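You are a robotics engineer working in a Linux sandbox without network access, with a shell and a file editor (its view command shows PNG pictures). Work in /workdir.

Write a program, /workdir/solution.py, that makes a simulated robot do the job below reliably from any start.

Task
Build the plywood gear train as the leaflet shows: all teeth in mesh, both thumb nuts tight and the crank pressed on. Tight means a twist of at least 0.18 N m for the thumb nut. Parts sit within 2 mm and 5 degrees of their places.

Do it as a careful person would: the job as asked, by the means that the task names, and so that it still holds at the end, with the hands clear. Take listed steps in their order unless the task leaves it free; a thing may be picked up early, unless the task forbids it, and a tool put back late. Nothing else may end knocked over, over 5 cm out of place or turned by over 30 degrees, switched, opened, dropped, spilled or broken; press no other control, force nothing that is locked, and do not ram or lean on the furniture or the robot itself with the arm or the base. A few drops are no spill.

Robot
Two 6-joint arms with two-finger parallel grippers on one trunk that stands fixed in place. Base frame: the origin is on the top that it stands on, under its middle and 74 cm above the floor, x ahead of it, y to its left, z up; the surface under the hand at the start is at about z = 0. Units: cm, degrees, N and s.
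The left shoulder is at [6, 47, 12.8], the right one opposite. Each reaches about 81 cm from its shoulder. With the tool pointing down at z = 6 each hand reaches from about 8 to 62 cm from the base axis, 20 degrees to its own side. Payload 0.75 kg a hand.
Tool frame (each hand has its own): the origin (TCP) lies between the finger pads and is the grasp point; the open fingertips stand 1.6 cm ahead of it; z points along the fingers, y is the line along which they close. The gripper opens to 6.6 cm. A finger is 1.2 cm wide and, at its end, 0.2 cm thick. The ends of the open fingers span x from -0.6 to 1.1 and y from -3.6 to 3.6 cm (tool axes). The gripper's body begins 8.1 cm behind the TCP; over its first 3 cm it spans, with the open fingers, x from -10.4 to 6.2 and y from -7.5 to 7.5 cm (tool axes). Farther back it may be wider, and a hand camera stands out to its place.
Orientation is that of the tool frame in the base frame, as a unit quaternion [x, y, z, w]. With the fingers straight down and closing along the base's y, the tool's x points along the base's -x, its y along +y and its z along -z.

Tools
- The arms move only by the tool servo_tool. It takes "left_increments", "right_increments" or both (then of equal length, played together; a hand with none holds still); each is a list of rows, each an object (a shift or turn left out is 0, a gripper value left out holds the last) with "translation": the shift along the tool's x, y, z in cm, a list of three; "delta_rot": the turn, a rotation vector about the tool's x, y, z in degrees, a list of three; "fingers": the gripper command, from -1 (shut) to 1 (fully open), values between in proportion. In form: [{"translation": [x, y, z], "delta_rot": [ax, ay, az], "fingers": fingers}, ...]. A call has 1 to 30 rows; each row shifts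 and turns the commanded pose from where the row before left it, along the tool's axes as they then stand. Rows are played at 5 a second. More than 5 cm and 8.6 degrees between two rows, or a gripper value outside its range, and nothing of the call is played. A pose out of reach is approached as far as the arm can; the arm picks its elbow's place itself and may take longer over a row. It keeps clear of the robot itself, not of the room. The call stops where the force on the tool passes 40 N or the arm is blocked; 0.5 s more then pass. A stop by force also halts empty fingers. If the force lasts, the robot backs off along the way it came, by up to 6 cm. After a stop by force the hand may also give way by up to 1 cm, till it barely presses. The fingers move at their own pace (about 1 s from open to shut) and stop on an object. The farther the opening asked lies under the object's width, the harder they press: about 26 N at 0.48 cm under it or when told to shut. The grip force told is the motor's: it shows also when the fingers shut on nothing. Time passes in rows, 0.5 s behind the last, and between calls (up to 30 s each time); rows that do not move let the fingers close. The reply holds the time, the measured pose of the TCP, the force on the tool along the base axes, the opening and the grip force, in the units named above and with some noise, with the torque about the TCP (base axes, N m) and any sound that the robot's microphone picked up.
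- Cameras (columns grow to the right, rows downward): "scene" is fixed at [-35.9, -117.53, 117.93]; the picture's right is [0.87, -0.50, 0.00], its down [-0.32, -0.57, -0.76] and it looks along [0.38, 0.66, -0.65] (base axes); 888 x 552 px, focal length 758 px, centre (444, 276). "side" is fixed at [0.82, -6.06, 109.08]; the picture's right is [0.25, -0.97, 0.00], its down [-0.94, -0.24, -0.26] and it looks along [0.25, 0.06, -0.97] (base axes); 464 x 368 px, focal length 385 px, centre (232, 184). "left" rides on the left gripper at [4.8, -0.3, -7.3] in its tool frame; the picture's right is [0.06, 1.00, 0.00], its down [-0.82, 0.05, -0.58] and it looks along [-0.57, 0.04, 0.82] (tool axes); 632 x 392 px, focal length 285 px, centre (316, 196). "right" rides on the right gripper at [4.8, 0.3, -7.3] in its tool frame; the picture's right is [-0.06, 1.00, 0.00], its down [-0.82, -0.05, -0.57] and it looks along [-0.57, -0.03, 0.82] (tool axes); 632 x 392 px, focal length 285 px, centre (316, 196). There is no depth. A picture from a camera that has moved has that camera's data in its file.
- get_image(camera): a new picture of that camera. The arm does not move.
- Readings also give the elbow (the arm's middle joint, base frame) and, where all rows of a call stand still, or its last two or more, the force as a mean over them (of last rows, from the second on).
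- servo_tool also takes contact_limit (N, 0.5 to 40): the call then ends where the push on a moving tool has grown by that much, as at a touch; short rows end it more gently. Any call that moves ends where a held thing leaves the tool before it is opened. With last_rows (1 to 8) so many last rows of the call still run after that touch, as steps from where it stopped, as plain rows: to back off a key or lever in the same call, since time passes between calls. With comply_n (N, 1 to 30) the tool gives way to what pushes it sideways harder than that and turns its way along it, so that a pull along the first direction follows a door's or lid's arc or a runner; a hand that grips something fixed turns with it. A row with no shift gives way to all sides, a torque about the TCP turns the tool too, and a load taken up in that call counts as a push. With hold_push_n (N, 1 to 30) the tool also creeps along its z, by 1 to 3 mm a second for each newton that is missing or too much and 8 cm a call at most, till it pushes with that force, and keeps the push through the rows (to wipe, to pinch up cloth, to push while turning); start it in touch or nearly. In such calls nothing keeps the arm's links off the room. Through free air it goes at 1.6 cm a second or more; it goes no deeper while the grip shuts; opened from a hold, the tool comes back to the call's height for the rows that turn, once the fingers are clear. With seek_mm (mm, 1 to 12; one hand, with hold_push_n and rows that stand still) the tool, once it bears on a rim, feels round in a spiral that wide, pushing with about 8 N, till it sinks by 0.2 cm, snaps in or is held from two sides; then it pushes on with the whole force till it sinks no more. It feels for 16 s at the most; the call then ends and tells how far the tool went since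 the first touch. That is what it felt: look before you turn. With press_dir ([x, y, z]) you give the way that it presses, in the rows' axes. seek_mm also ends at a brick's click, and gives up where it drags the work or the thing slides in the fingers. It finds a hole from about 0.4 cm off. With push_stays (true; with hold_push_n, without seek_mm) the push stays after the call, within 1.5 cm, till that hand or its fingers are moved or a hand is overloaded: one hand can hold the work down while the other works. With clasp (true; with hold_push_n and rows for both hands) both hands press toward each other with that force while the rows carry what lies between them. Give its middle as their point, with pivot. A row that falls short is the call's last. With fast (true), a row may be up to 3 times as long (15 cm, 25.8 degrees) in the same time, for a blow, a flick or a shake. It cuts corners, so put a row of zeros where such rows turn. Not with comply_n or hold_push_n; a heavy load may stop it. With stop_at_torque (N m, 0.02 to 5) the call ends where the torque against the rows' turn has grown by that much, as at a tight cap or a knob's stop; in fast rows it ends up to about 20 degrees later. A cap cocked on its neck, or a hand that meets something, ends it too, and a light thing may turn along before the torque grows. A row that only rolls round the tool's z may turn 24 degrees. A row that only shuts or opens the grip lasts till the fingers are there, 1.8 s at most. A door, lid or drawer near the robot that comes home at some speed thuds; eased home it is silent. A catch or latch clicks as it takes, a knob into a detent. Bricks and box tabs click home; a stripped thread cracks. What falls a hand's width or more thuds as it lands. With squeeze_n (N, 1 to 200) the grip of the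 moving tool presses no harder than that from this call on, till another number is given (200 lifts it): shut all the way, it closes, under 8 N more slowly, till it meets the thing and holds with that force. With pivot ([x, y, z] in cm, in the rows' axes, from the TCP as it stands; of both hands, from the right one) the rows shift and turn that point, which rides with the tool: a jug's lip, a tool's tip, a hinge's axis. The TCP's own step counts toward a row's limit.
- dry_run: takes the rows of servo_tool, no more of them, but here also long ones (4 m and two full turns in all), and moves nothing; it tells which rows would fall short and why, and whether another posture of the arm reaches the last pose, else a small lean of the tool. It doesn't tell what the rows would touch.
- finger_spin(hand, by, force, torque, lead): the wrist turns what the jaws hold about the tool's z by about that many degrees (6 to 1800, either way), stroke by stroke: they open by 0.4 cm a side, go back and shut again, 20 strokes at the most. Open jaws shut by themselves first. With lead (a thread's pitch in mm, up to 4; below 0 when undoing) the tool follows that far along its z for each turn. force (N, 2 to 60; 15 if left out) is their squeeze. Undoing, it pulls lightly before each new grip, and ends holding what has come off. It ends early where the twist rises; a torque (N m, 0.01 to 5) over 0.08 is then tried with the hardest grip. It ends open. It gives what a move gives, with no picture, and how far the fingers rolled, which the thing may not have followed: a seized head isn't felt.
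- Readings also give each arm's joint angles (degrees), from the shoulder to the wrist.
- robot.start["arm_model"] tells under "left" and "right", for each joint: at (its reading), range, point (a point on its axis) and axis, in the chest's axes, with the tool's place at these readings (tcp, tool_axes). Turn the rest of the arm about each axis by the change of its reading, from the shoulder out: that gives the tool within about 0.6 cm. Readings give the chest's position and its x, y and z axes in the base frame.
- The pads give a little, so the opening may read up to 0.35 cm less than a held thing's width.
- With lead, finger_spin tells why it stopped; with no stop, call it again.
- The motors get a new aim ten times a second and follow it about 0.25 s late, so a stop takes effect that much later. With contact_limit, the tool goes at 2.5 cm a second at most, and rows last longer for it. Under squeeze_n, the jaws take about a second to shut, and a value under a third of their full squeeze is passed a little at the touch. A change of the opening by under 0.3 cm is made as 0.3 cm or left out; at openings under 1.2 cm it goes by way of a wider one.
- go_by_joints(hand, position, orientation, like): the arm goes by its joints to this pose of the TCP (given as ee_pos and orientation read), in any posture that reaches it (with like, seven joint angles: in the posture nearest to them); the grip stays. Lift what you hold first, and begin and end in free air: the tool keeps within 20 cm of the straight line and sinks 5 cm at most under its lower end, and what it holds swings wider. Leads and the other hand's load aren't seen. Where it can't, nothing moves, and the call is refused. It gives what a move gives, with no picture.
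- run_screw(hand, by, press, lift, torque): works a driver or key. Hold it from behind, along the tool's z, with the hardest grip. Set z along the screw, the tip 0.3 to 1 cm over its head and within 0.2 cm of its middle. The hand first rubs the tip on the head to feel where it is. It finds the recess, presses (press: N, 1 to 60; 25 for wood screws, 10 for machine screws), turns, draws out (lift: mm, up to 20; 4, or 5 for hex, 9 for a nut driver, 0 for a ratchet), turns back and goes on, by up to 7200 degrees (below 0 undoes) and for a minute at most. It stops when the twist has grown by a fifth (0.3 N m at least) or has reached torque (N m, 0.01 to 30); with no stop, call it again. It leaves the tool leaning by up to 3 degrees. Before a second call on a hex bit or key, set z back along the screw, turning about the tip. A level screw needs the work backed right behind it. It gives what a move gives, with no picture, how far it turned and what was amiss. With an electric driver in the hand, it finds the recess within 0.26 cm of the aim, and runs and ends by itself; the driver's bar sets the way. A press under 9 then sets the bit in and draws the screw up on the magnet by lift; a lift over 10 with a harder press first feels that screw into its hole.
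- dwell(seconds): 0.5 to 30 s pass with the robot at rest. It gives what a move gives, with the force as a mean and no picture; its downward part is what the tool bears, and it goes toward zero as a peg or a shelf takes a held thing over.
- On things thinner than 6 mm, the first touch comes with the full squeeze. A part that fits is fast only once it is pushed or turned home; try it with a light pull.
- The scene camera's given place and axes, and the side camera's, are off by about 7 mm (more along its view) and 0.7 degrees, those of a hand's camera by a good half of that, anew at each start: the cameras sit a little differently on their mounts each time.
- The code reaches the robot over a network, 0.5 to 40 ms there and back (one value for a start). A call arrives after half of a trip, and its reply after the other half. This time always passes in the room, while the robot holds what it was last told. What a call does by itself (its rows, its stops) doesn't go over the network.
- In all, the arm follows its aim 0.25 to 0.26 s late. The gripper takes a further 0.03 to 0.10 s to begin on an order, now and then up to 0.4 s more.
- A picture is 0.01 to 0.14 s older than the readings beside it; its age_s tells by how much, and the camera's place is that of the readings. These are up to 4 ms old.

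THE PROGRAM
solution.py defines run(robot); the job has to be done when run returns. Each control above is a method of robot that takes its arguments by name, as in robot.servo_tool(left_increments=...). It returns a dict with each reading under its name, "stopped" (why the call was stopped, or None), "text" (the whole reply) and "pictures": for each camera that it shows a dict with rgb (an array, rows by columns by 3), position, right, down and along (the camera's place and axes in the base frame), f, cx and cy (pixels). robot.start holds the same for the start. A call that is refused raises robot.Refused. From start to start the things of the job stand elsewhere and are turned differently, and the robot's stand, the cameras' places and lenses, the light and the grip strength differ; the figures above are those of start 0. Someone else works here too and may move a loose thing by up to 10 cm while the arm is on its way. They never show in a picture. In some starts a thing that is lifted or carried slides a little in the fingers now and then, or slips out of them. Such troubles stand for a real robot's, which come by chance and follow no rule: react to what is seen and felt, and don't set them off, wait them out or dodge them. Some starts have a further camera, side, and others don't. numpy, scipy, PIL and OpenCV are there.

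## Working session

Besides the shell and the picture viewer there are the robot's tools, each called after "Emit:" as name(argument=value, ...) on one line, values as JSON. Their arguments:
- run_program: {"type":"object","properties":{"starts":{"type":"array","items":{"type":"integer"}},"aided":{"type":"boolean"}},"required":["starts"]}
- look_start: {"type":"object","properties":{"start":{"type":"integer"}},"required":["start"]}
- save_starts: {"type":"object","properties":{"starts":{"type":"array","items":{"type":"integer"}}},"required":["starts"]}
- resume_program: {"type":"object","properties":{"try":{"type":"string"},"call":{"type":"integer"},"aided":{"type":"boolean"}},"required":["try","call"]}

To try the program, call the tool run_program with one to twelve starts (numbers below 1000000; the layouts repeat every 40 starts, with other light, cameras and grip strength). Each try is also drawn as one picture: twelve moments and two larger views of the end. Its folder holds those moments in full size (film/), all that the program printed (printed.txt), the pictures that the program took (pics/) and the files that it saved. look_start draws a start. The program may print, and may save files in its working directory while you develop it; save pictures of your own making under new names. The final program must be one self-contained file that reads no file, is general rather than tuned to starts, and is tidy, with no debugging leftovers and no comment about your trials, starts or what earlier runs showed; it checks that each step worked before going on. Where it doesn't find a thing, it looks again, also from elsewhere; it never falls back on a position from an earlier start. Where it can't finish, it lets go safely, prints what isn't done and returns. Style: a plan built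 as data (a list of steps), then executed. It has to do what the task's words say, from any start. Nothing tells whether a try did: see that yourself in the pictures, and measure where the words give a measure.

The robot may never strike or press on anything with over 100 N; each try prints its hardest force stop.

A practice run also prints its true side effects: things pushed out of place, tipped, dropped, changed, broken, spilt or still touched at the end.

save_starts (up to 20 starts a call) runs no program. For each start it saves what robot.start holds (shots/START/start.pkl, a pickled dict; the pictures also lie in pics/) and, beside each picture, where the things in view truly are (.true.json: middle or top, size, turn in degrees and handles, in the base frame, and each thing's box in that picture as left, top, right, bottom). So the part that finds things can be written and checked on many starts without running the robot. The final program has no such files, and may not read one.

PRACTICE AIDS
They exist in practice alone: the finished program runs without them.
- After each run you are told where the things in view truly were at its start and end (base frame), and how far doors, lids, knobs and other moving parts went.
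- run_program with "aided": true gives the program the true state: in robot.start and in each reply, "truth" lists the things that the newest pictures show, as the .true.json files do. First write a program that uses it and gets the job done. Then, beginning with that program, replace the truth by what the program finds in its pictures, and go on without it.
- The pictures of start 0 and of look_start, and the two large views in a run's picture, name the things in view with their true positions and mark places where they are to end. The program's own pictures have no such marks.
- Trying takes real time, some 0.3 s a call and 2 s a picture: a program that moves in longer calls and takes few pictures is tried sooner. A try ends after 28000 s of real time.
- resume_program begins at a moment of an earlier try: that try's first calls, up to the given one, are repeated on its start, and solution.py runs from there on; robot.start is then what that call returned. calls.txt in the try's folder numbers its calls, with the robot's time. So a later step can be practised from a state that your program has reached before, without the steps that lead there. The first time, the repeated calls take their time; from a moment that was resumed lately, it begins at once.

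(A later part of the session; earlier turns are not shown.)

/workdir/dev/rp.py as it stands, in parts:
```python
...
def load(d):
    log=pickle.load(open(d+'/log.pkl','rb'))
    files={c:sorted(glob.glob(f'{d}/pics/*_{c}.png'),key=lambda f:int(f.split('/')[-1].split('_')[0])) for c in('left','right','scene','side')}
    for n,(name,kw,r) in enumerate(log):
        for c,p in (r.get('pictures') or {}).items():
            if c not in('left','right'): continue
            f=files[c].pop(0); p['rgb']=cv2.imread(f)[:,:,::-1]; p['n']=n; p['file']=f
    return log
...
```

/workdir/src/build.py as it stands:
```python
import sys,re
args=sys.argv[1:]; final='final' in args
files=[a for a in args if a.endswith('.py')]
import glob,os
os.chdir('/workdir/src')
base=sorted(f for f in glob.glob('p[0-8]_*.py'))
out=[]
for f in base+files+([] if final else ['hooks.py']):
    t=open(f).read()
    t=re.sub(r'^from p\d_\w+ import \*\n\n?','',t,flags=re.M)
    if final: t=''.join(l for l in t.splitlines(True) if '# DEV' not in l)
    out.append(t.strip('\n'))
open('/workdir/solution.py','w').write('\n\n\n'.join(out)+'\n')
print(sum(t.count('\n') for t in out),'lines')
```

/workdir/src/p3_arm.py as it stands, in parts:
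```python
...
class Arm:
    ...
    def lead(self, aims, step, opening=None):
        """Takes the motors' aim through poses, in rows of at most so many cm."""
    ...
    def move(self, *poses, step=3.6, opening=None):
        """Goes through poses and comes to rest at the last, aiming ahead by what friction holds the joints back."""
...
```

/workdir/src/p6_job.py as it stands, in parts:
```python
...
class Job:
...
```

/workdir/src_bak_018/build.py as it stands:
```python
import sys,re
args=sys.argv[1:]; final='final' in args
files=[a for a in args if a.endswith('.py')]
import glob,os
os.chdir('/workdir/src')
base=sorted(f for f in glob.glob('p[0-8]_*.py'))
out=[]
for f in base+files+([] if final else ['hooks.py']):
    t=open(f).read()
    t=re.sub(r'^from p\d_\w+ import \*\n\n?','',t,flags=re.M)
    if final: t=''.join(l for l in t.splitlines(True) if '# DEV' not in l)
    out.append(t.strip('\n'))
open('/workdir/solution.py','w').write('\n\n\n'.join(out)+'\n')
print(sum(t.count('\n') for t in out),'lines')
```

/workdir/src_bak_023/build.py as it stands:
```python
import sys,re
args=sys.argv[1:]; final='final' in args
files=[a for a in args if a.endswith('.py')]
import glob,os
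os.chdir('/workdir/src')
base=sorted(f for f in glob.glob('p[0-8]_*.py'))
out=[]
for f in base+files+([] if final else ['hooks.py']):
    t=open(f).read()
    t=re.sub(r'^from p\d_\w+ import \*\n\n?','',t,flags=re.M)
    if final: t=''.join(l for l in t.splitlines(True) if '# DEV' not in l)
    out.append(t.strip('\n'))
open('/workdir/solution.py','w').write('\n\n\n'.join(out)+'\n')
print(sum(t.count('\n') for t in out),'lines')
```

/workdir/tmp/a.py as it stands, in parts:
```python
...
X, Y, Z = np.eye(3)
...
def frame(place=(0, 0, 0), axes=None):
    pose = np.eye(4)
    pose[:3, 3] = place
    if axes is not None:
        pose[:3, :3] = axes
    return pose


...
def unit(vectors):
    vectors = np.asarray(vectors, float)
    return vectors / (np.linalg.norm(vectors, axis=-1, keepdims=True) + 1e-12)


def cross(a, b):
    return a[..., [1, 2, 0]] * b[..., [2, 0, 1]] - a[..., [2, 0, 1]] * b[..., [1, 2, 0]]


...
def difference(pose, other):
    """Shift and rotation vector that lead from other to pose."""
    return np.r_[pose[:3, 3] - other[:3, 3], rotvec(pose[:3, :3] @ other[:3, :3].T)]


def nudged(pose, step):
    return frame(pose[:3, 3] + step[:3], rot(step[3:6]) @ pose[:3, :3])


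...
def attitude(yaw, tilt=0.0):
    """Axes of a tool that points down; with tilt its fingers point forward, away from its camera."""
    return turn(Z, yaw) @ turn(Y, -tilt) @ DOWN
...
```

```bash
cd /workdir/dev; cat > ik6.py <<'E'
from lag import *
S=pickle.load(open('/workdir/tmp/S.pkl','rb'))
for j,name in enumerate('q1 q2 q4 q5 q6 q7'.split()):
    H=[];rep=[]
    for q in S:
        E={1:[],-1:[]}
        for c in q:
            if c['mot'] is None or not c['free']: continue
            last=np.degrees(np.linalg.solve(c['J'],c['steps'][-1]))[j]
            if abs(c['mot'][j])>.1 and last*c['mot'][j]>0 and abs(last)>.02: E[int(np.sign(last))].append(c['lag'][j])
        if E[1] and E[-1]: H.append((np.mean(E[1])-np.mean(E[-1]))/2)
        for v in E.values(): rep+=list(np.diff(v))
    print(name,len(H),'half band',np.percentile(H,[10,25,50,75,90]),'repeat std %.2f'%(np.std(rep)/1.41))
G=pickle.load(open('/workdir/tmp/G.pkl','rb'))
# long moves: lag against direction of the last rows, offsets in the tool frame fitted per arm
for j,name in enumerate('q1 q2 q4 q5 q6 q7'.split()):
    out=[]
    for R in G:
        X=[];Y=[]
        for c in R:
            js=np.degrees(np.linalg.solve(c['J'],c['steps'].T)).T[:,j]; js=js[np.abs(js)>1e-3]
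            if len(js) and abs(c['mot'][j])>.25 and js[-1]*c['mot'][j]>0 and abs(js[-1])>.03:
                B=np.degrees(np.linalg.solve(c['J'],block_diag(c['P'][:3,:3],c['P'][:3,:3])))[j]
                X.append(np.r_[np.sign(js[-1]),1,B[3:]*.003]); Y.append(c['lag'][j])
        X=np.array(X); b=np.linalg.solve(X.T@X+np.diag([0,0,.1,.1,.1]),X.T@Y); out.append((b[0],np.std(Y-X@b)))
    print(name,np.array(out)[:,0],'res',np.mean(np.array(out)[:,1]).round(2))
E
python ik6.py
```

```text
q1 6 half band [0.16 0.22 0.25 0.28 0.31] repeat std 0.15
q2 48 half band [0.49 0.62 0.73 0.79 0.86] repeat std 0.16
q4 58 half band [0.25 0.32 0.4  0.48 0.56] repeat std 0.22
q5 51 half band [-0.06 -0.02  0.03  0.08  0.14] repeat std 0.19
q6 79 half band [-0.07 -0.01  0.05  0.11  0.17] repeat std 0.23
q7 50 half band [0.1  0.15 0.22 0.29 0.37] repeat std 0.18
q1 [-0.04  0.16 -0.18  0.08  0.15  0.18  0.04  0.17  0.08 -0.07  0.09  0.04] res 0.34
q2 [0.7  0.53 0.73 0.64 0.63 0.61 0.55 0.6  0.67 0.5  0.55 0.68] res 0.39
q4 [0.41 0.41 0.5  0.5  0.39 0.46 0.44 0.42 0.43 0.46 0.53 0.49] res 0.33
q5 [ 0.23  0.08 -0.01 -0.04  0.13  0.11  0.05  0.05  0.14  0.28  0.13  0.22] res 0.47
q6 [0.12 0.12 0.19 0.15 0.1  0.1  0.18 0.15 0.13 0.1  0.11 0.16] res 0.32
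q7 [ 0.29  0.15 -0.    0.24  0.28  0.19  0.15  0.17  0.18  0.22  0.17  0.24] res 0.41
```

```bash
cd /workdir; cat > src/x_stair.py <<'E'
def run(robot):
    job = Job(robot); arm = job.arms[0]; out = []
    arm.move(frame((30, 12, 20), attitude(-40)), frame((30, 12, 16), attitude(-40)), step=2)
    P = arm.posture; J = P.jacobian; zero = arm.reading; aim0 = arm.aim
    rad = unit((zero[:3, 3] - arm.shoulder) * (1, 1, 0)); side = cross(Z, rad)
    tests = [(f'q{j}', J[:, j] * np.radians(0.12)) for j in (3, 4, 0, 5)]
    tests += [('pitch', np.r_[0, 0, 0, side * np.radians(0.12)]), ('side', np.r_[side * 0.05, 0, 0, 0])]
    for name, step in tests:
        for way in [1] * 9 + [-1] * 14 + [1] * 5:
            arm.lead([nudged(arm.aim, way * step)], 5)
            r = robot.log[-1][2]
            out.append((name, np.degrees(np.linalg.solve(J, difference(arm.aim, aim0))), np.degrees(np.linalg.solve(J, difference(arm.reading, zero))), r['left_joint angles'], r['left_contact_force'], r['left_moment']))
    _pickle.dump(out, open('stair.pkl', 'wb'))
E
python src/build.py x_stair.py
```

```text
1814 lines
```

Emit:
run_program(starts=[3])

```text
start 3: the program ran to its end; ended at 125 s after 169 calls; force stops 0; side effects: none; picture: runs/024_start3/film.png
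truly, at the start (base frame, cm): short spacer middle [51.5, 18.3, 0.6], turned 33.0 degrees; tall spacer middle [12.1, 33.5, 1.1], turned 9.0 degrees; black pillar middle [46.1, -26.0, 2.1], turned -99.0 degrees; black pillar middle [39.6, -18.5, 2.1], turned -87.0 degrees; blue gear middle [18.3, 12.6, 2.2], turned -30.0 degrees; yellow gear middle [35.7, 20.6, 0.9], turned 138.0 degrees; green gear middle [21.1, 26.2, 0.9], turned -10.0 degrees; red gear middle [10.0, -27.6, 0.9], turned -17.0 degrees; gear bridge middle [47.0, -8.2, 1.7], turned -106.0 degrees; thumb nut middle [30.4, -18.6, 0.7], turned 77.0 degrees; thumb nut middle [12.9, -10.3, 0.7], turned -158.0 degrees; orange crank middle [22.8, -10.7, 1.0], turned 82.0 degrees; bridge rest middle [47.0, -8.2, 0.7], turned -106.0 degrees; leaflet middle [65.6, 5.8, 13.3], turned -90.0 degrees
truly, at the end (base frame, cm): short spacer middle [51.5, 18.3, 0.6], turned 33.0 degrees; tall spacer middle [12.1, 33.5, 1.1], turned 9.0 degrees; black pillar middle [46.1, -26.0, 2.1], turned -99.0 degrees; black pillar middle [39.6, -18.5, 2.1], turned -87.0 degrees; blue gear middle [18.3, 12.6, 2.2], turned -30.0 degrees; yellow gear middle [35.7, 20.6, 0.9], turned 138.0 degrees; green gear middle [21.1, 26.2, 0.9], turned -10.0 degrees; red gear middle [10.0, -27.6, 0.9], turned -17.0 degrees; gear bridge middle [47.0, -8.2, 1.7], turned -106.0 degrees; thumb nut middle [30.4, -18.6, 0.7], turned 77.0 degrees; thumb nut middle [12.9, -10.3, 0.7], turned -158.0 degrees; orange crank middle [22.8, -10.7, 1.0], turned 82.0 degrees; bridge rest middle [47.0, -8.2, 0.7], turned -106.0 degrees; leaflet middle [65.6, 5.8, 13.3], turned -90.0 degrees
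0 troubles
```

```bash
cd /workdir; python - <<'E'
import pickle,numpy as np,itertools
np.set_printoptions(precision=2,suppress=True,linewidth=220)
O=pickle.load(open('runs/024_start3/stair.pkl','rb'))
for name,g in itertools.groupby(O,key=lambda o:o[0]):
    g=list(g); A=np.array([o[1] for o in g]); R=np.array([o[2] for o in g]); print('==',name)
    for j in {'q3':(3,0,5),'q4':(4,1,2),'q0':(0,3),'q5':(5,),'pitch':(4,1,2),'side':(0,3)}[name]:
        if np.ptp(A[:,j])>.05: print('aim',j,' '.join('%4d'%round(100*v) for v in A[:,j]))
        print('got',j,' '.join('%4d'%round(100*v) for v in R[:,j]))
E
```

```text
== q3
aim 3   12   24   36   48   60   72   84   96  108   96   84   72   60   48   36   24   12    0  -12  -24  -36  -48  -60  -48  -36  -24  -12    0
got 3  -13  -13  -13    5   54   47   59   50   59   59   69   69   69   27   27   36   11   23   23   23  -65  -65  -65  -65  -65  -54  -54  -61
got 0    7    8    7   -3    2    6   -2    4   -1    0   -4   -4   -5    3    2   -2    0   -7   -7   -8   -8   -7   -7   -8   -9   -7   -7   -4
got 5   24   24   23   21   30   35   25   47   52   53   47   47   46   61   60   54   59   51   51   50   53   53   53   53   52   62   63   66
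== q4
aim 4   12   24   36   48   60   72   84   96  108   96   84   72   60   48   36   24   12    0  -12  -24  -36  -48  -60  -48  -36  -24  -12    0
got 4  -24   -8   -6   20   32   32   48   48   63   63   62   62   50   52   52   17  -25  -18  -18  -52  -52  -95  -97  -97  -97 -103  -86  -10
got 1    9    7    6   14   20   14   14   14   10   10    9    9    9   14   14   16   16   18   18    9    9   12   12   12   17   12   19   21
got 2   90   91   90   78   69   83   82   82   88   88   90   90   89   83   83   80   87   85   85   94   94   95   97   97   92  103   94   89
== q0
aim 0   12   24   36   48   60   72   84   96  108   96   84   72   60   48   36   24   12    0  -12  -24  -36  -48  -60  -48  -36  -24  -12    0
got 0  -14  -17  -17   12   22   32   35   47   57   61   61   65   65   59   58   34   27   32   30    7   -9  -32  -46  -48  -48  -46  -46  -42
got 3  -14   -7   -7  -35  -35  -35  -24  -24  -24  -24  -24  -22  -22  -12  -12   -7  -26  -42  -42  -35  -24  -12  -12  -12  -12  -17  -17  -29
== q5
aim 5   12   24   36   48   60   72   84   96  108   96   84   72   60   48   36   24   12    0  -12  -24  -36  -48  -60  -48  -36  -24  -12    0
got 5   57   58   53   54   92   93   93   94  154  165  151  148  149  153  153  153   97  107  107  103   46   30   33   31   33   31   38   34
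== pitch
aim 4   16   31   47   62   78   93  109  124  140  124  109   93   78   62   47   31   16    0  -16  -31  -47  -62  -78  -62  -47  -31  -16    0
got 4   -9   -9   25   37   40   40   65   63   64   64   52   67   55   73    0   -2   -2  -19  -50  -52  -52 -115 -115 -116 -116 -105 -104  -26
aim 1    8   16   24   32   40   49   57   65   73   65   57   49   40   32   24   16    8    0   -8  -16  -24  -32  -40  -32  -24  -16   -8    0
got 1   21   22   26   37   40   41   41   36   37   38   32   39   35   60   57   57   57   59   58   57   57   61   60   58   52   54   52   55
aim 2  -12  -23  -35  -46  -58  -70  -81  -93 -105  -93  -81  -70  -58  -46  -35  -23  -12    0   12   23   35   46   58   46   35   23   12    0
got 2   92   91   84   68   63   61   62   69   67   65   74   62   68   51   54   55   55   54   78   80   80  123  125  127  130  127  128  125
== side
aim 0    7   13   20   27   34   40   47   54   60   54   47   40   34   27   20   13    7    0   -7  -13  -20  -27  -34  -27  -20  -13   -7    0
got 0  -22  -19  -25  -22  -18  -18  -17  -16  -14  -14  -10   -9   -8   -7   -7   -7   -6   -6   -6   -7   -9   -9  -10  -11  -16  -15  -15  -13
got 3  -41  -41   -9  -11  -21  -21  -21   -7   -7   -7  -11  -11  -14  -14  -14  -14  -14  -14  -14  -14  -14  -14  -14  -14   -7   -7   -7   -7
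```

```bash
cd /workdir; python - <<'E'
import pickle,numpy as np,itertools
np.set_printoptions(precision=2,suppress=True,linewidth=220)
O=pickle.load(open('runs/024_start3/stair.pkl','rb'))
rad=np.array([24,-35,0])/42.4; side=np.cross([0,0,1],rad)
for name,g in itertools.groupby(O,key=lambda o:o[0]):
    g=list(g); F=np.array([o[4] for o in g]); M=np.array([o[5] for o in g]); Q=np.array([o[3] for o in g]); print('==',name)
    p=lambda n,v:print(n.ljust(5),' '.join('%4d'%round(x) for x in v))
    if name in('q3','q0','side'): p('Fside',F@side*10); p('Mrad',M@rad*100); p('J1',(Q[:,0]-Q[0,0])*100); p('J5',(Q[:,4]-Q[0,4])*100); p('J3',Q[:,2]*100)
    if name in('q4','pitch'): p('Frad',F@rad*10); p('Fz',F[:,2]*10); p('Mside',M@side*100); p('J6',(Q[:,5]-Q[0,5])*100)
    if name=='q5': p('Mz',M[:,2]*100); p('J7',(Q[:,6]-Q[0,6])*100)
E
```

```text
== q3
Fside   -5    2    4  -12   11    2    7    2   -1    0    8    0    0    8    7    9   10    6    4    6   -9    0   -2    2  -12    3   -5    8
Mrad    -7   -6   -2   -5   -8   -3   -5   -6   -5   -5   -6   -5   -4    5    7    3    6    8    6    8   10    6    3    5   10   -5   -7   -5
J1       0    0    0    0    0    0    0    0    0    0    0    0    0    0    0    0    0    0    0    0   10   10   10   10   10   10   10   10
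J5       0    0    0    0  -60  -60  -60  -70  -70  -70  -70  -70  -70  -40  -40  -40  -20  -20  -20  -20   60   60   60   60   60   50   50   50
J3       0    0    0    0    0    0    0    0    0    0    0    0    0    0    0    0    0    0    0    0    0    0    0    0    0    0    0    0
== q4
Frad   -12  -42  -39  -23    1    8    1    2    3    1  -20  -14   -8  -22  -35   13   15    9  -27    3   -6   11   -7  -10   43   67   52  -30
Fz      10  -16  -18    3    4    4   11   -3    2    0    3   -5   -6   -4   -4    9   11   13   -2    0    9   20   12   14   26   18   10    1
Mside   14  -12   -5    1    4  -10   -8  -10  -12  -13   -7  -10   11   10    6   13   -8   10    3   10    6   12   10    7   11    4  -10  -10
J6       0   20   30   40   40   60   70   70   80   80   90   90   70   70   70   40    0   10   10  -20  -20  -70  -70  -70  -70  -70  -70    0
== q0
Fside   -6   -6    2  -13   -5   -9   -3   -2  -10    1   -1    1   10   13    3   21   -2    8   -1    7   15   13    7    8   -2  -11    4   -7
Mrad    -5   -6   -7    7    6    5   -8   -6   -6   -5   -7   -8   -5   -5   -4   -3    3    5    3    7   -7   -4   -7   -7  -10   -5   -3    6
J1       0    0    0  -20  -30  -40  -40  -60  -70  -70  -70  -70  -70  -70  -70  -50  -40  -40  -40  -20    0   20   40   40   40   40   40   30
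J5       0    0    0   20   20   20   10   10   10   10   10    0    0    0    0    0   10   20   20   20    0  -10  -10  -10  -10  -10  -10   10
J3       0    0    0    0    0    0    0    0    0    0    0    0    0    0    0    0    0    0    0    0    0    0    0    0    0    0    0    0
== q5
Mz       8    7    9    7   13   12   12   10   13   12    4   -9  -13   -8   -8   -8  -12  -11   -9   -8  -12   -9  -13   -9   -8    1    8   12
J7       0    0    0    0  -30  -30  -30  -30  -90  -90  -90  -80  -80  -80  -80  -80  -40  -30  -30  -30   20   30   30   30   30   30   30   30
== pitch
Frad   -25  -31  -79 -104  -59  -15  -84  -33  -33  -45  -41  -78  -72 -100   38   30   38   68   82   67   38  109   96   87   93   55   54  -38
Fz       0   -2  -18  -19  -18    0  -17   -6  -14  -10    0  -23  -12  -28    3    8    7   26   22   10   -2   13    8    5    5   -8   -9  -28
Mside   10    9  -11   -8   -2    6   -8   -2    1   -2    0  -10    6   -2   10   10    8   12   10    7  -10    9    8    7   -9  -11   -9   -6
J6       0    0   30   40   40   40   70   70   70   70   70   70   80   80   20   10   10  -10  -40  -40  -40 -110 -110 -110 -100 -100 -100  -20
== side
Fside   -5   -5    5   -6   -8   -8   -3  -21   -4   -7   -8   -2   -5    1   -3    4   -4    1    4   11    3   17    6   14   11    8    8    4
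Mrad     3   -3   -5   -6   -7   -4   -5   -5   -8   -4   -4   -2   -1   -1   -7   -2   -2   -7   -3   -4   -3   -2   -6   -4   -6   -4   -4   -6
J1       0    0    0    0    0    0    0  -10  -10  -10  -10  -10  -10  -10  -10  -10  -10  -10  -10  -10  -10  -10  -10  -10  -10  -10  -10  -10
J5       0  -10  -20  -20  -20  -20  -20  -20  -20  -30  -30  -30  -30  -30  -30  -30  -30  -30  -30  -30  -30  -30  -30  -30  -30  -30  -30  -30
J3       0    0    0    0    0    0    0    0    0    0    0    0    0    0    0    0    0    0    0    0    0    0    0    0    0    0    0    0
```

```bash
cd /workdir; wc -l src/*.py; cat src/p0_geometry.py; cat src/p2_kit.py
```

```text
   14 src/build.py
   64 src/hooks.py
  121 src/p0_geometry.py
  344 src/p1_vision.py
  165 src/p2_kit.py
  309 src/p3_arm.py
  201 src/p4_bench.py
  177 src/p5_ways.py
  441 src/p6_job.py
   13 src/p9_survey_test.py
    2 src/x_crank.py
   27 src/x_dry.py
    1 src/x_end.py
   13 src/x_jit.py
    1 src/x_nut.py
    1 src/x_plan.py
   23 src/x_scr.py
   13 src/x_stair.py
 1930 total
"""Builds the plywood gear train as its leaflet shows. Units: cm, degrees, N.

The hand cameras find the plate and the parts by fitting their outlines. The same fits tell how far each
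hand truly lies from its reading. Each step of PLAN takes one part, puts it on its peg and is checked by eye.
"""
import copy
from dataclasses import dataclass, replace
from functools import cached_property
from itertools import product

import cv2
import numpy as np
from scipy.linalg import block_diag
from scipy.spatial.transform import Rotation

cv2.setNumThreads(1)


class Trouble(Exception):
    """Something did not work as it should have."""


# ---------------------------------------------------------------- geometry

X, Y, Z = np.eye(3)
DOWN = np.diag([-1.0, 1.0, -1.0])


def rot(vector):
    """Rotation matrix of a rotation vector in radians."""
    return cv2.Rodrigues(np.asarray(vector, float))[0]


def rotvec(matrix):
    """Rotation vector of a rotation matrix, in radians."""
    return Rotation.from_matrix(matrix).as_rotvec()


def turn(axis, degrees):
    return rot(np.asarray(axis) * np.radians(degrees))


def frame(place=(0, 0, 0), axes=None):
    pose = np.eye(4)
    pose[:3, 3] = place
    if axes is not None:
        pose[:3, :3] = axes
    return pose


def spun(pose, degrees):
    return pose @ frame(axes=turn(Z, degrees))


def shifted(pose, shift):
    return frame(pose[:3, 3] + shift, pose[:3, :3])


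def levelled(pose):
    return frame(pose[:3, 3], turn(Z, heading(pose[:3, 0])))


def inv(pose):
    return np.linalg.inv(pose)


def carry(pose, points):
    return np.asarray(points, float) @ pose[:3, :3].T + pose[:3, 3]


def length(vector):
    return float(np.linalg.norm(vector))


def unit(vectors):
    vectors = np.asarray(vectors, float)
    return vectors / (np.linalg.norm(vectors, axis=-1, keepdims=True) + 1e-12)


def cross(a, b):
    return a[..., [1, 2, 0]] * b[..., [2, 0, 1]] - a[..., [2, 0, 1]] * b[..., [1, 2, 0]]


def wrap(angle, period=360.0):
    return (angle + period / 2) % period - period / 2


def heading(vector):
    return np.degrees(np.arctan2(vector[1], vector[0]))


def angle_between(a, b):
    return np.degrees(np.arccos(np.clip(a @ b, -1, 1)))


def radial(angles):
    return np.stack([np.cos(angles), np.sin(angles), np.zeros_like(angles)], -1)


def difference(pose, other):
    """Shift and rotation vector that lead from other to pose."""
    return np.r_[pose[:3, 3] - other[:3, 3], rotvec(pose[:3, :3] @ other[:3, :3].T)]


def nudged(pose, step):
    return frame(pose[:3, 3] + step[:3], rot(step[3:6]) @ pose[:3, :3])


def apart(pose, other):
    """Distance and angle between two poses."""
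    step = difference(pose, other)
    return length(step[:3]), np.degrees(length(step[3:]))


def attitude(yaw, tilt=0.0):
    """Axes of a tool that points down; with tilt its fingers point forward, away from its camera."""
    return turn(Z, yaw) @ turn(Y, -tilt) @ DOWN
HOOK = []  # DEV
def DEBUG(*a): [h(*a) for h in HOOK]  # DEV
LOGS = []  # DEV
def LOG(*a): [h(*a) for h in LOGS]  # DEV
from p1_vision import *

# ---------------------------------------------------------------- the kit

# The plate's frame lies on its top at the middle axle, x away from the robot. Pegs are (x, y, height of the tip).
PLATE_TOP = 1.8
AXLES = {"left axle": (0, 6.0, 5.1), "middle axle": (0, 0, 5.1), "right axle": (0, -5.6, 5.1),
         "front axle": (-5.889, 2.6, 2.6)}
STUDS = {"left stud": (0, 11.7, 5.7), "right stud": (0, -10.7, 5.7)}
PEGS = {**AXLES, **STUDS, "shaft": (-5.889, 2.6, 4.3), "studs": (0, 0.5, 5.7)}


def rod(radius, low, high, colour, **more):
    return Lathe([(radius, low), (radius, high)], colour, **more)


def block(x_range, y_range, z_range, colour=None, **more):
    (near, far), (right, left) = x_range, y_range
    return Prism([(near, right), (far, right), (far, left), (near, left)], z_range, colour, None, **more)


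def half_round(x, y, radius, facing):
    return list((x, y) + radius * radial(np.radians(facing + np.linspace(-90, 90, 7)))[:, :2])


def wheel(teeth, span, colour, crease, **more):
    flank = [(0.2 * teeth - 0.47, 0.30), (0.2 * teeth, 0.285), (0.2 * teeth + 0.38, 0.10)]
    tooth = [(radius, -half, 0) for radius, half in flank] + [(radius, half, 0) for radius, half in flank[::-1]]
    outline = [(turn(Z, 360 * k / teeth) @ corner)[:2] for k in range(teeth) for corner in tooth]
    return Prism(outline, span, colour, "burnt", crease=crease, **more)


def double_gear(colour):
    return [wheel(20, (0, 0.6), colour, colour), wheel(10, (0.6, 1.8), BRIGHTER, colour, bores=[(0, 0, 0.415)])]


def tube(height, bore, colour):
    return [rod(1.0, 0, height, colour, bore=bore, top=BRIGHTER)]


def bridge_body():
    corners = [(0.3 * x, 11.5 * y) + 0.9 * radial(np.radians(start + np.linspace(0, 90, 5)))[:, :2]
               for x, y, start in ((1, 1, 0), (-1, 1, 90), (-1, -1, 180), (1, -1, 270))]
    rings = {"yellow": 5.5, "green": -0.5, "red": -6.1}
    bores = [(0, 11.2, 0.32), (0, -11.2, 0.32)] + [(0, y, 0.42) for y in rings.values()]
    return [Prism(np.vstack(corners), (0, 0.6), "bridge", "burnt", bores=bores, crease="bridge"),
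            *(rod(0.93, 0.6, 0.605, colour, at=(0, y)) for colour, y in rings.items())]


def nut_body():
    corners = 1.4 * radial(np.radians(np.arange(0, 360, 30)))[:, :2]
    return [Prism(corners, (0.4, 1.3), "brass", EITHER, bores=[(0, 0, 0.32)], spacing=0.17, crease=EITHER),
            rod(0.6, 0, 0.4, None)]


def crank_body():
    return [rod(1.2, 0, 1.2, "orange", bore=0.61),
            Prism([(0.9, 0.8), (0.9, -0.8), *half_round(2.7, 0, 0.8, 0)], (0, 0.6), "burnt", "burnt", spacing=0.15),
            rod(0.49, 0.6, 1.17, "knob", at=(2.7, 0)),
            Lathe([(0.49, 1.17), (0.8, 1.7), (0.8, 2.77), (0.6, 2.98)], "knob", at=(2.7, 0))]


PLATE = [block((-10.2, 5.19), (-13, 14), (-PLATE_TOP, 0), "plate", rounding=0.2),
         *(Lathe([(0.4, 0), (0.4, tip - 0.32), (0.2, tip)], "wood", at=(x, y)) for x, y, tip in AXLES.values()),
         *(rod(0.29, 0, tip, EITHER, at=(x, y)) for x, y, tip in STUDS.values())]
PLATE_TABS = [block((-4, -1), (-15.8, 16.8), (-PLATE_TOP, -1))]
BRIDGE_REST = [block((-1.5, 1.5), span, (-1.4, top)) for span, top in
               (((-7.5, 7.5), -0.9), ((-7.5, -5.5), 0), ((5.5, 7.5), 0))]
LEAFLET = [block((0.45 * height, 20), (-22, 22), (0, height + 3)) for height in range(0, 27, 3)]
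UPRIGHT = np.eye(4)
FULL_OPENING = 6.6


@dataclass
class Pinch:
    """A way to hold a part."""
    width: float          # between the pads
    heights: tuple        # the lowest and the highest at which they hold it, above its underside
    yaws: tuple = tuple(range(0, 360, 15))  # ways the hand may face that hold it alike
    at: tuple = (0, 0, 0)                   # the middle of the grip, in the part's frame

    @property
    def opening(self):
        """With which the hand comes and goes."""
        return min(self.width + 1.5, FULL_OPENING)


@dataclass(eq=False)
class Kind:
    """A kind of part. Its frame lies on its underside, in its bore."""
    name: str
    body: list
    marks: list                # (colour, point); the first is the middle of the patch by which it is found
    patch: float               # area of that patch, cm2
    pinches: list              # when it is upright
    period: float = 0          # turn after which it looks the same; 0 if it is round
    rests: tuple = (UPRIGHT,)  # ways it may lie on a level top
    fallen: tuple = ()         # pinches when it lies on its side; their yaws count from its bore's direction

    @property
    def radius(self):
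        return max(solid.radius + length(solid.pose[:2, 3]) for solid in self.body)

    @property
    def height(self):
        return max(solid.span[1] for solid in self.body)

    @cached_property
    def points(self):
        return np.vstack([carry(solid.pose, solid.points[::1 + len(solid.points) // 40] + height * Z)
                          for solid in self.body for height in solid.span])


def disc_marks(colour, radius):
    return [(colour, (0, 0, 0.8))] + [(name, distance * out + 0.5 * Z) for out in radial(np.arange(16) * np.pi / 8)
                                      for name, distance in ((colour, radius), ("table", radius + 1.3))]


def on_its_side(radius, roll=0):
    return frame((0, 0, radius), turn(X, 90) @ turn(Z, roll))


def tube_kind(name, height, bore, colour, patch, lowest):
    return Kind(name, tube(height, bore, colour), [(colour, (0, 0, height / 2))], patch, [Pinch(2.0, (lowest, height))])


BY_TEETH, BY_HUB = Pinch(4.55, (0.85, 1.8), tuple(range(0, 360, 36))), Pinch(2.2, (0.85, 1.8))
KINDS = {kind.name: kind for kind in (
    tube_kind("short spacer", 1.1, 0.416, "brown", 3.2, 0.25),
    tube_kind("tall spacer", 2.2, 0.416, "brown", 4.2, 0.7),
    tube_kind("pillar", 4.1, 0.33, "black", 6.0, 2.95),
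    Kind("yellow gear", double_gear("yellow"), disc_marks("yellow", 3.4), 42, [BY_TEETH], 36),
    Kind("green gear", double_gear("green"), disc_marks("green", 3.4), 42, [BY_TEETH], 36),
    Kind("red gear", [wheel(18, (0, 0.6), "red", "red"), rod(1.1, 0.6, 1.8, None, bore=0.415)],
         disc_marks("red", 3.0), 38, [BY_HUB], 20),
    Kind("blue gear", [wheel(14, (0, 0.6), "blue", "blue"), rod(1.1, 0.6, 3.05, None),
                       Lathe([(0.61, 3.05), (0.61, 3.97), (0.43, 4.3)], "wood")],
         disc_marks("blue", 2.2), 22, [replace(BY_HUB, heights=(1.3, 2.8))], 360 / 14),
    Kind("bridge", bridge_body(), [("green", (0, -0.5, 0.6)), ("yellow", (0.65, 5.5, 0.6)), ("red", (0.65, -6.1, 0.6)),
                                   ("bridge", (0, 9, 0.6)), ("bridge", (0, -9, 0.6))], 2.0,
         [Pinch(2.4, (-0.35, 0.6), (yaw,), (0, y, 0)) for yaw in (90, 270) for y in (0, -2.8, 2.8)],
         360, (frame((0, 0, 1.4)),)),
    Kind("thumb nut", nut_body(), [("brass", (0, 0, 1.0))], 6.0, [Pinch(2.75, (0.3, 1.3), tuple(range(15, 360, 30)))], 30),
    Kind("crank", crank_body(), [("orange", (0, 0, 0.6)), ("orange", (-0.8, 0, 0.6)), ("burnt", (1.9, 0, 0.2)),
                                 ("burnt", (3.1, 0, 0.2)), ("knob", (2.7, 0, 2.7)), ("knob", (2.7, 0, 1.9))], 3.5,
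         [Pinch(2.4, (0.2, 1.2), (yaw,)) for yaw in (0, 180)],
         360, (on_its_side(1.2, -8), on_its_side(1.2, 188), UPRIGHT),
         (*(Pinch(4.7, (0.2, 2.0), (yaw,), (1.15, 0, 1.05)) for yaw in (0, 180)),
          *(Pinch(1.2, (0.2, 2.0), (yaw,), (0, 0, 0.6)) for yaw in (90, 270)))),
)}


@dataclass(eq=False)
class Part:
    kind: Kind
    pose: np.ndarray
    trust: float = 0.0

    @property
    def solids(self):
        return placed(self.kind.body, self.pose)

    @property
    def upright(self):
        return self.pose[2, 2] > 0.9
```

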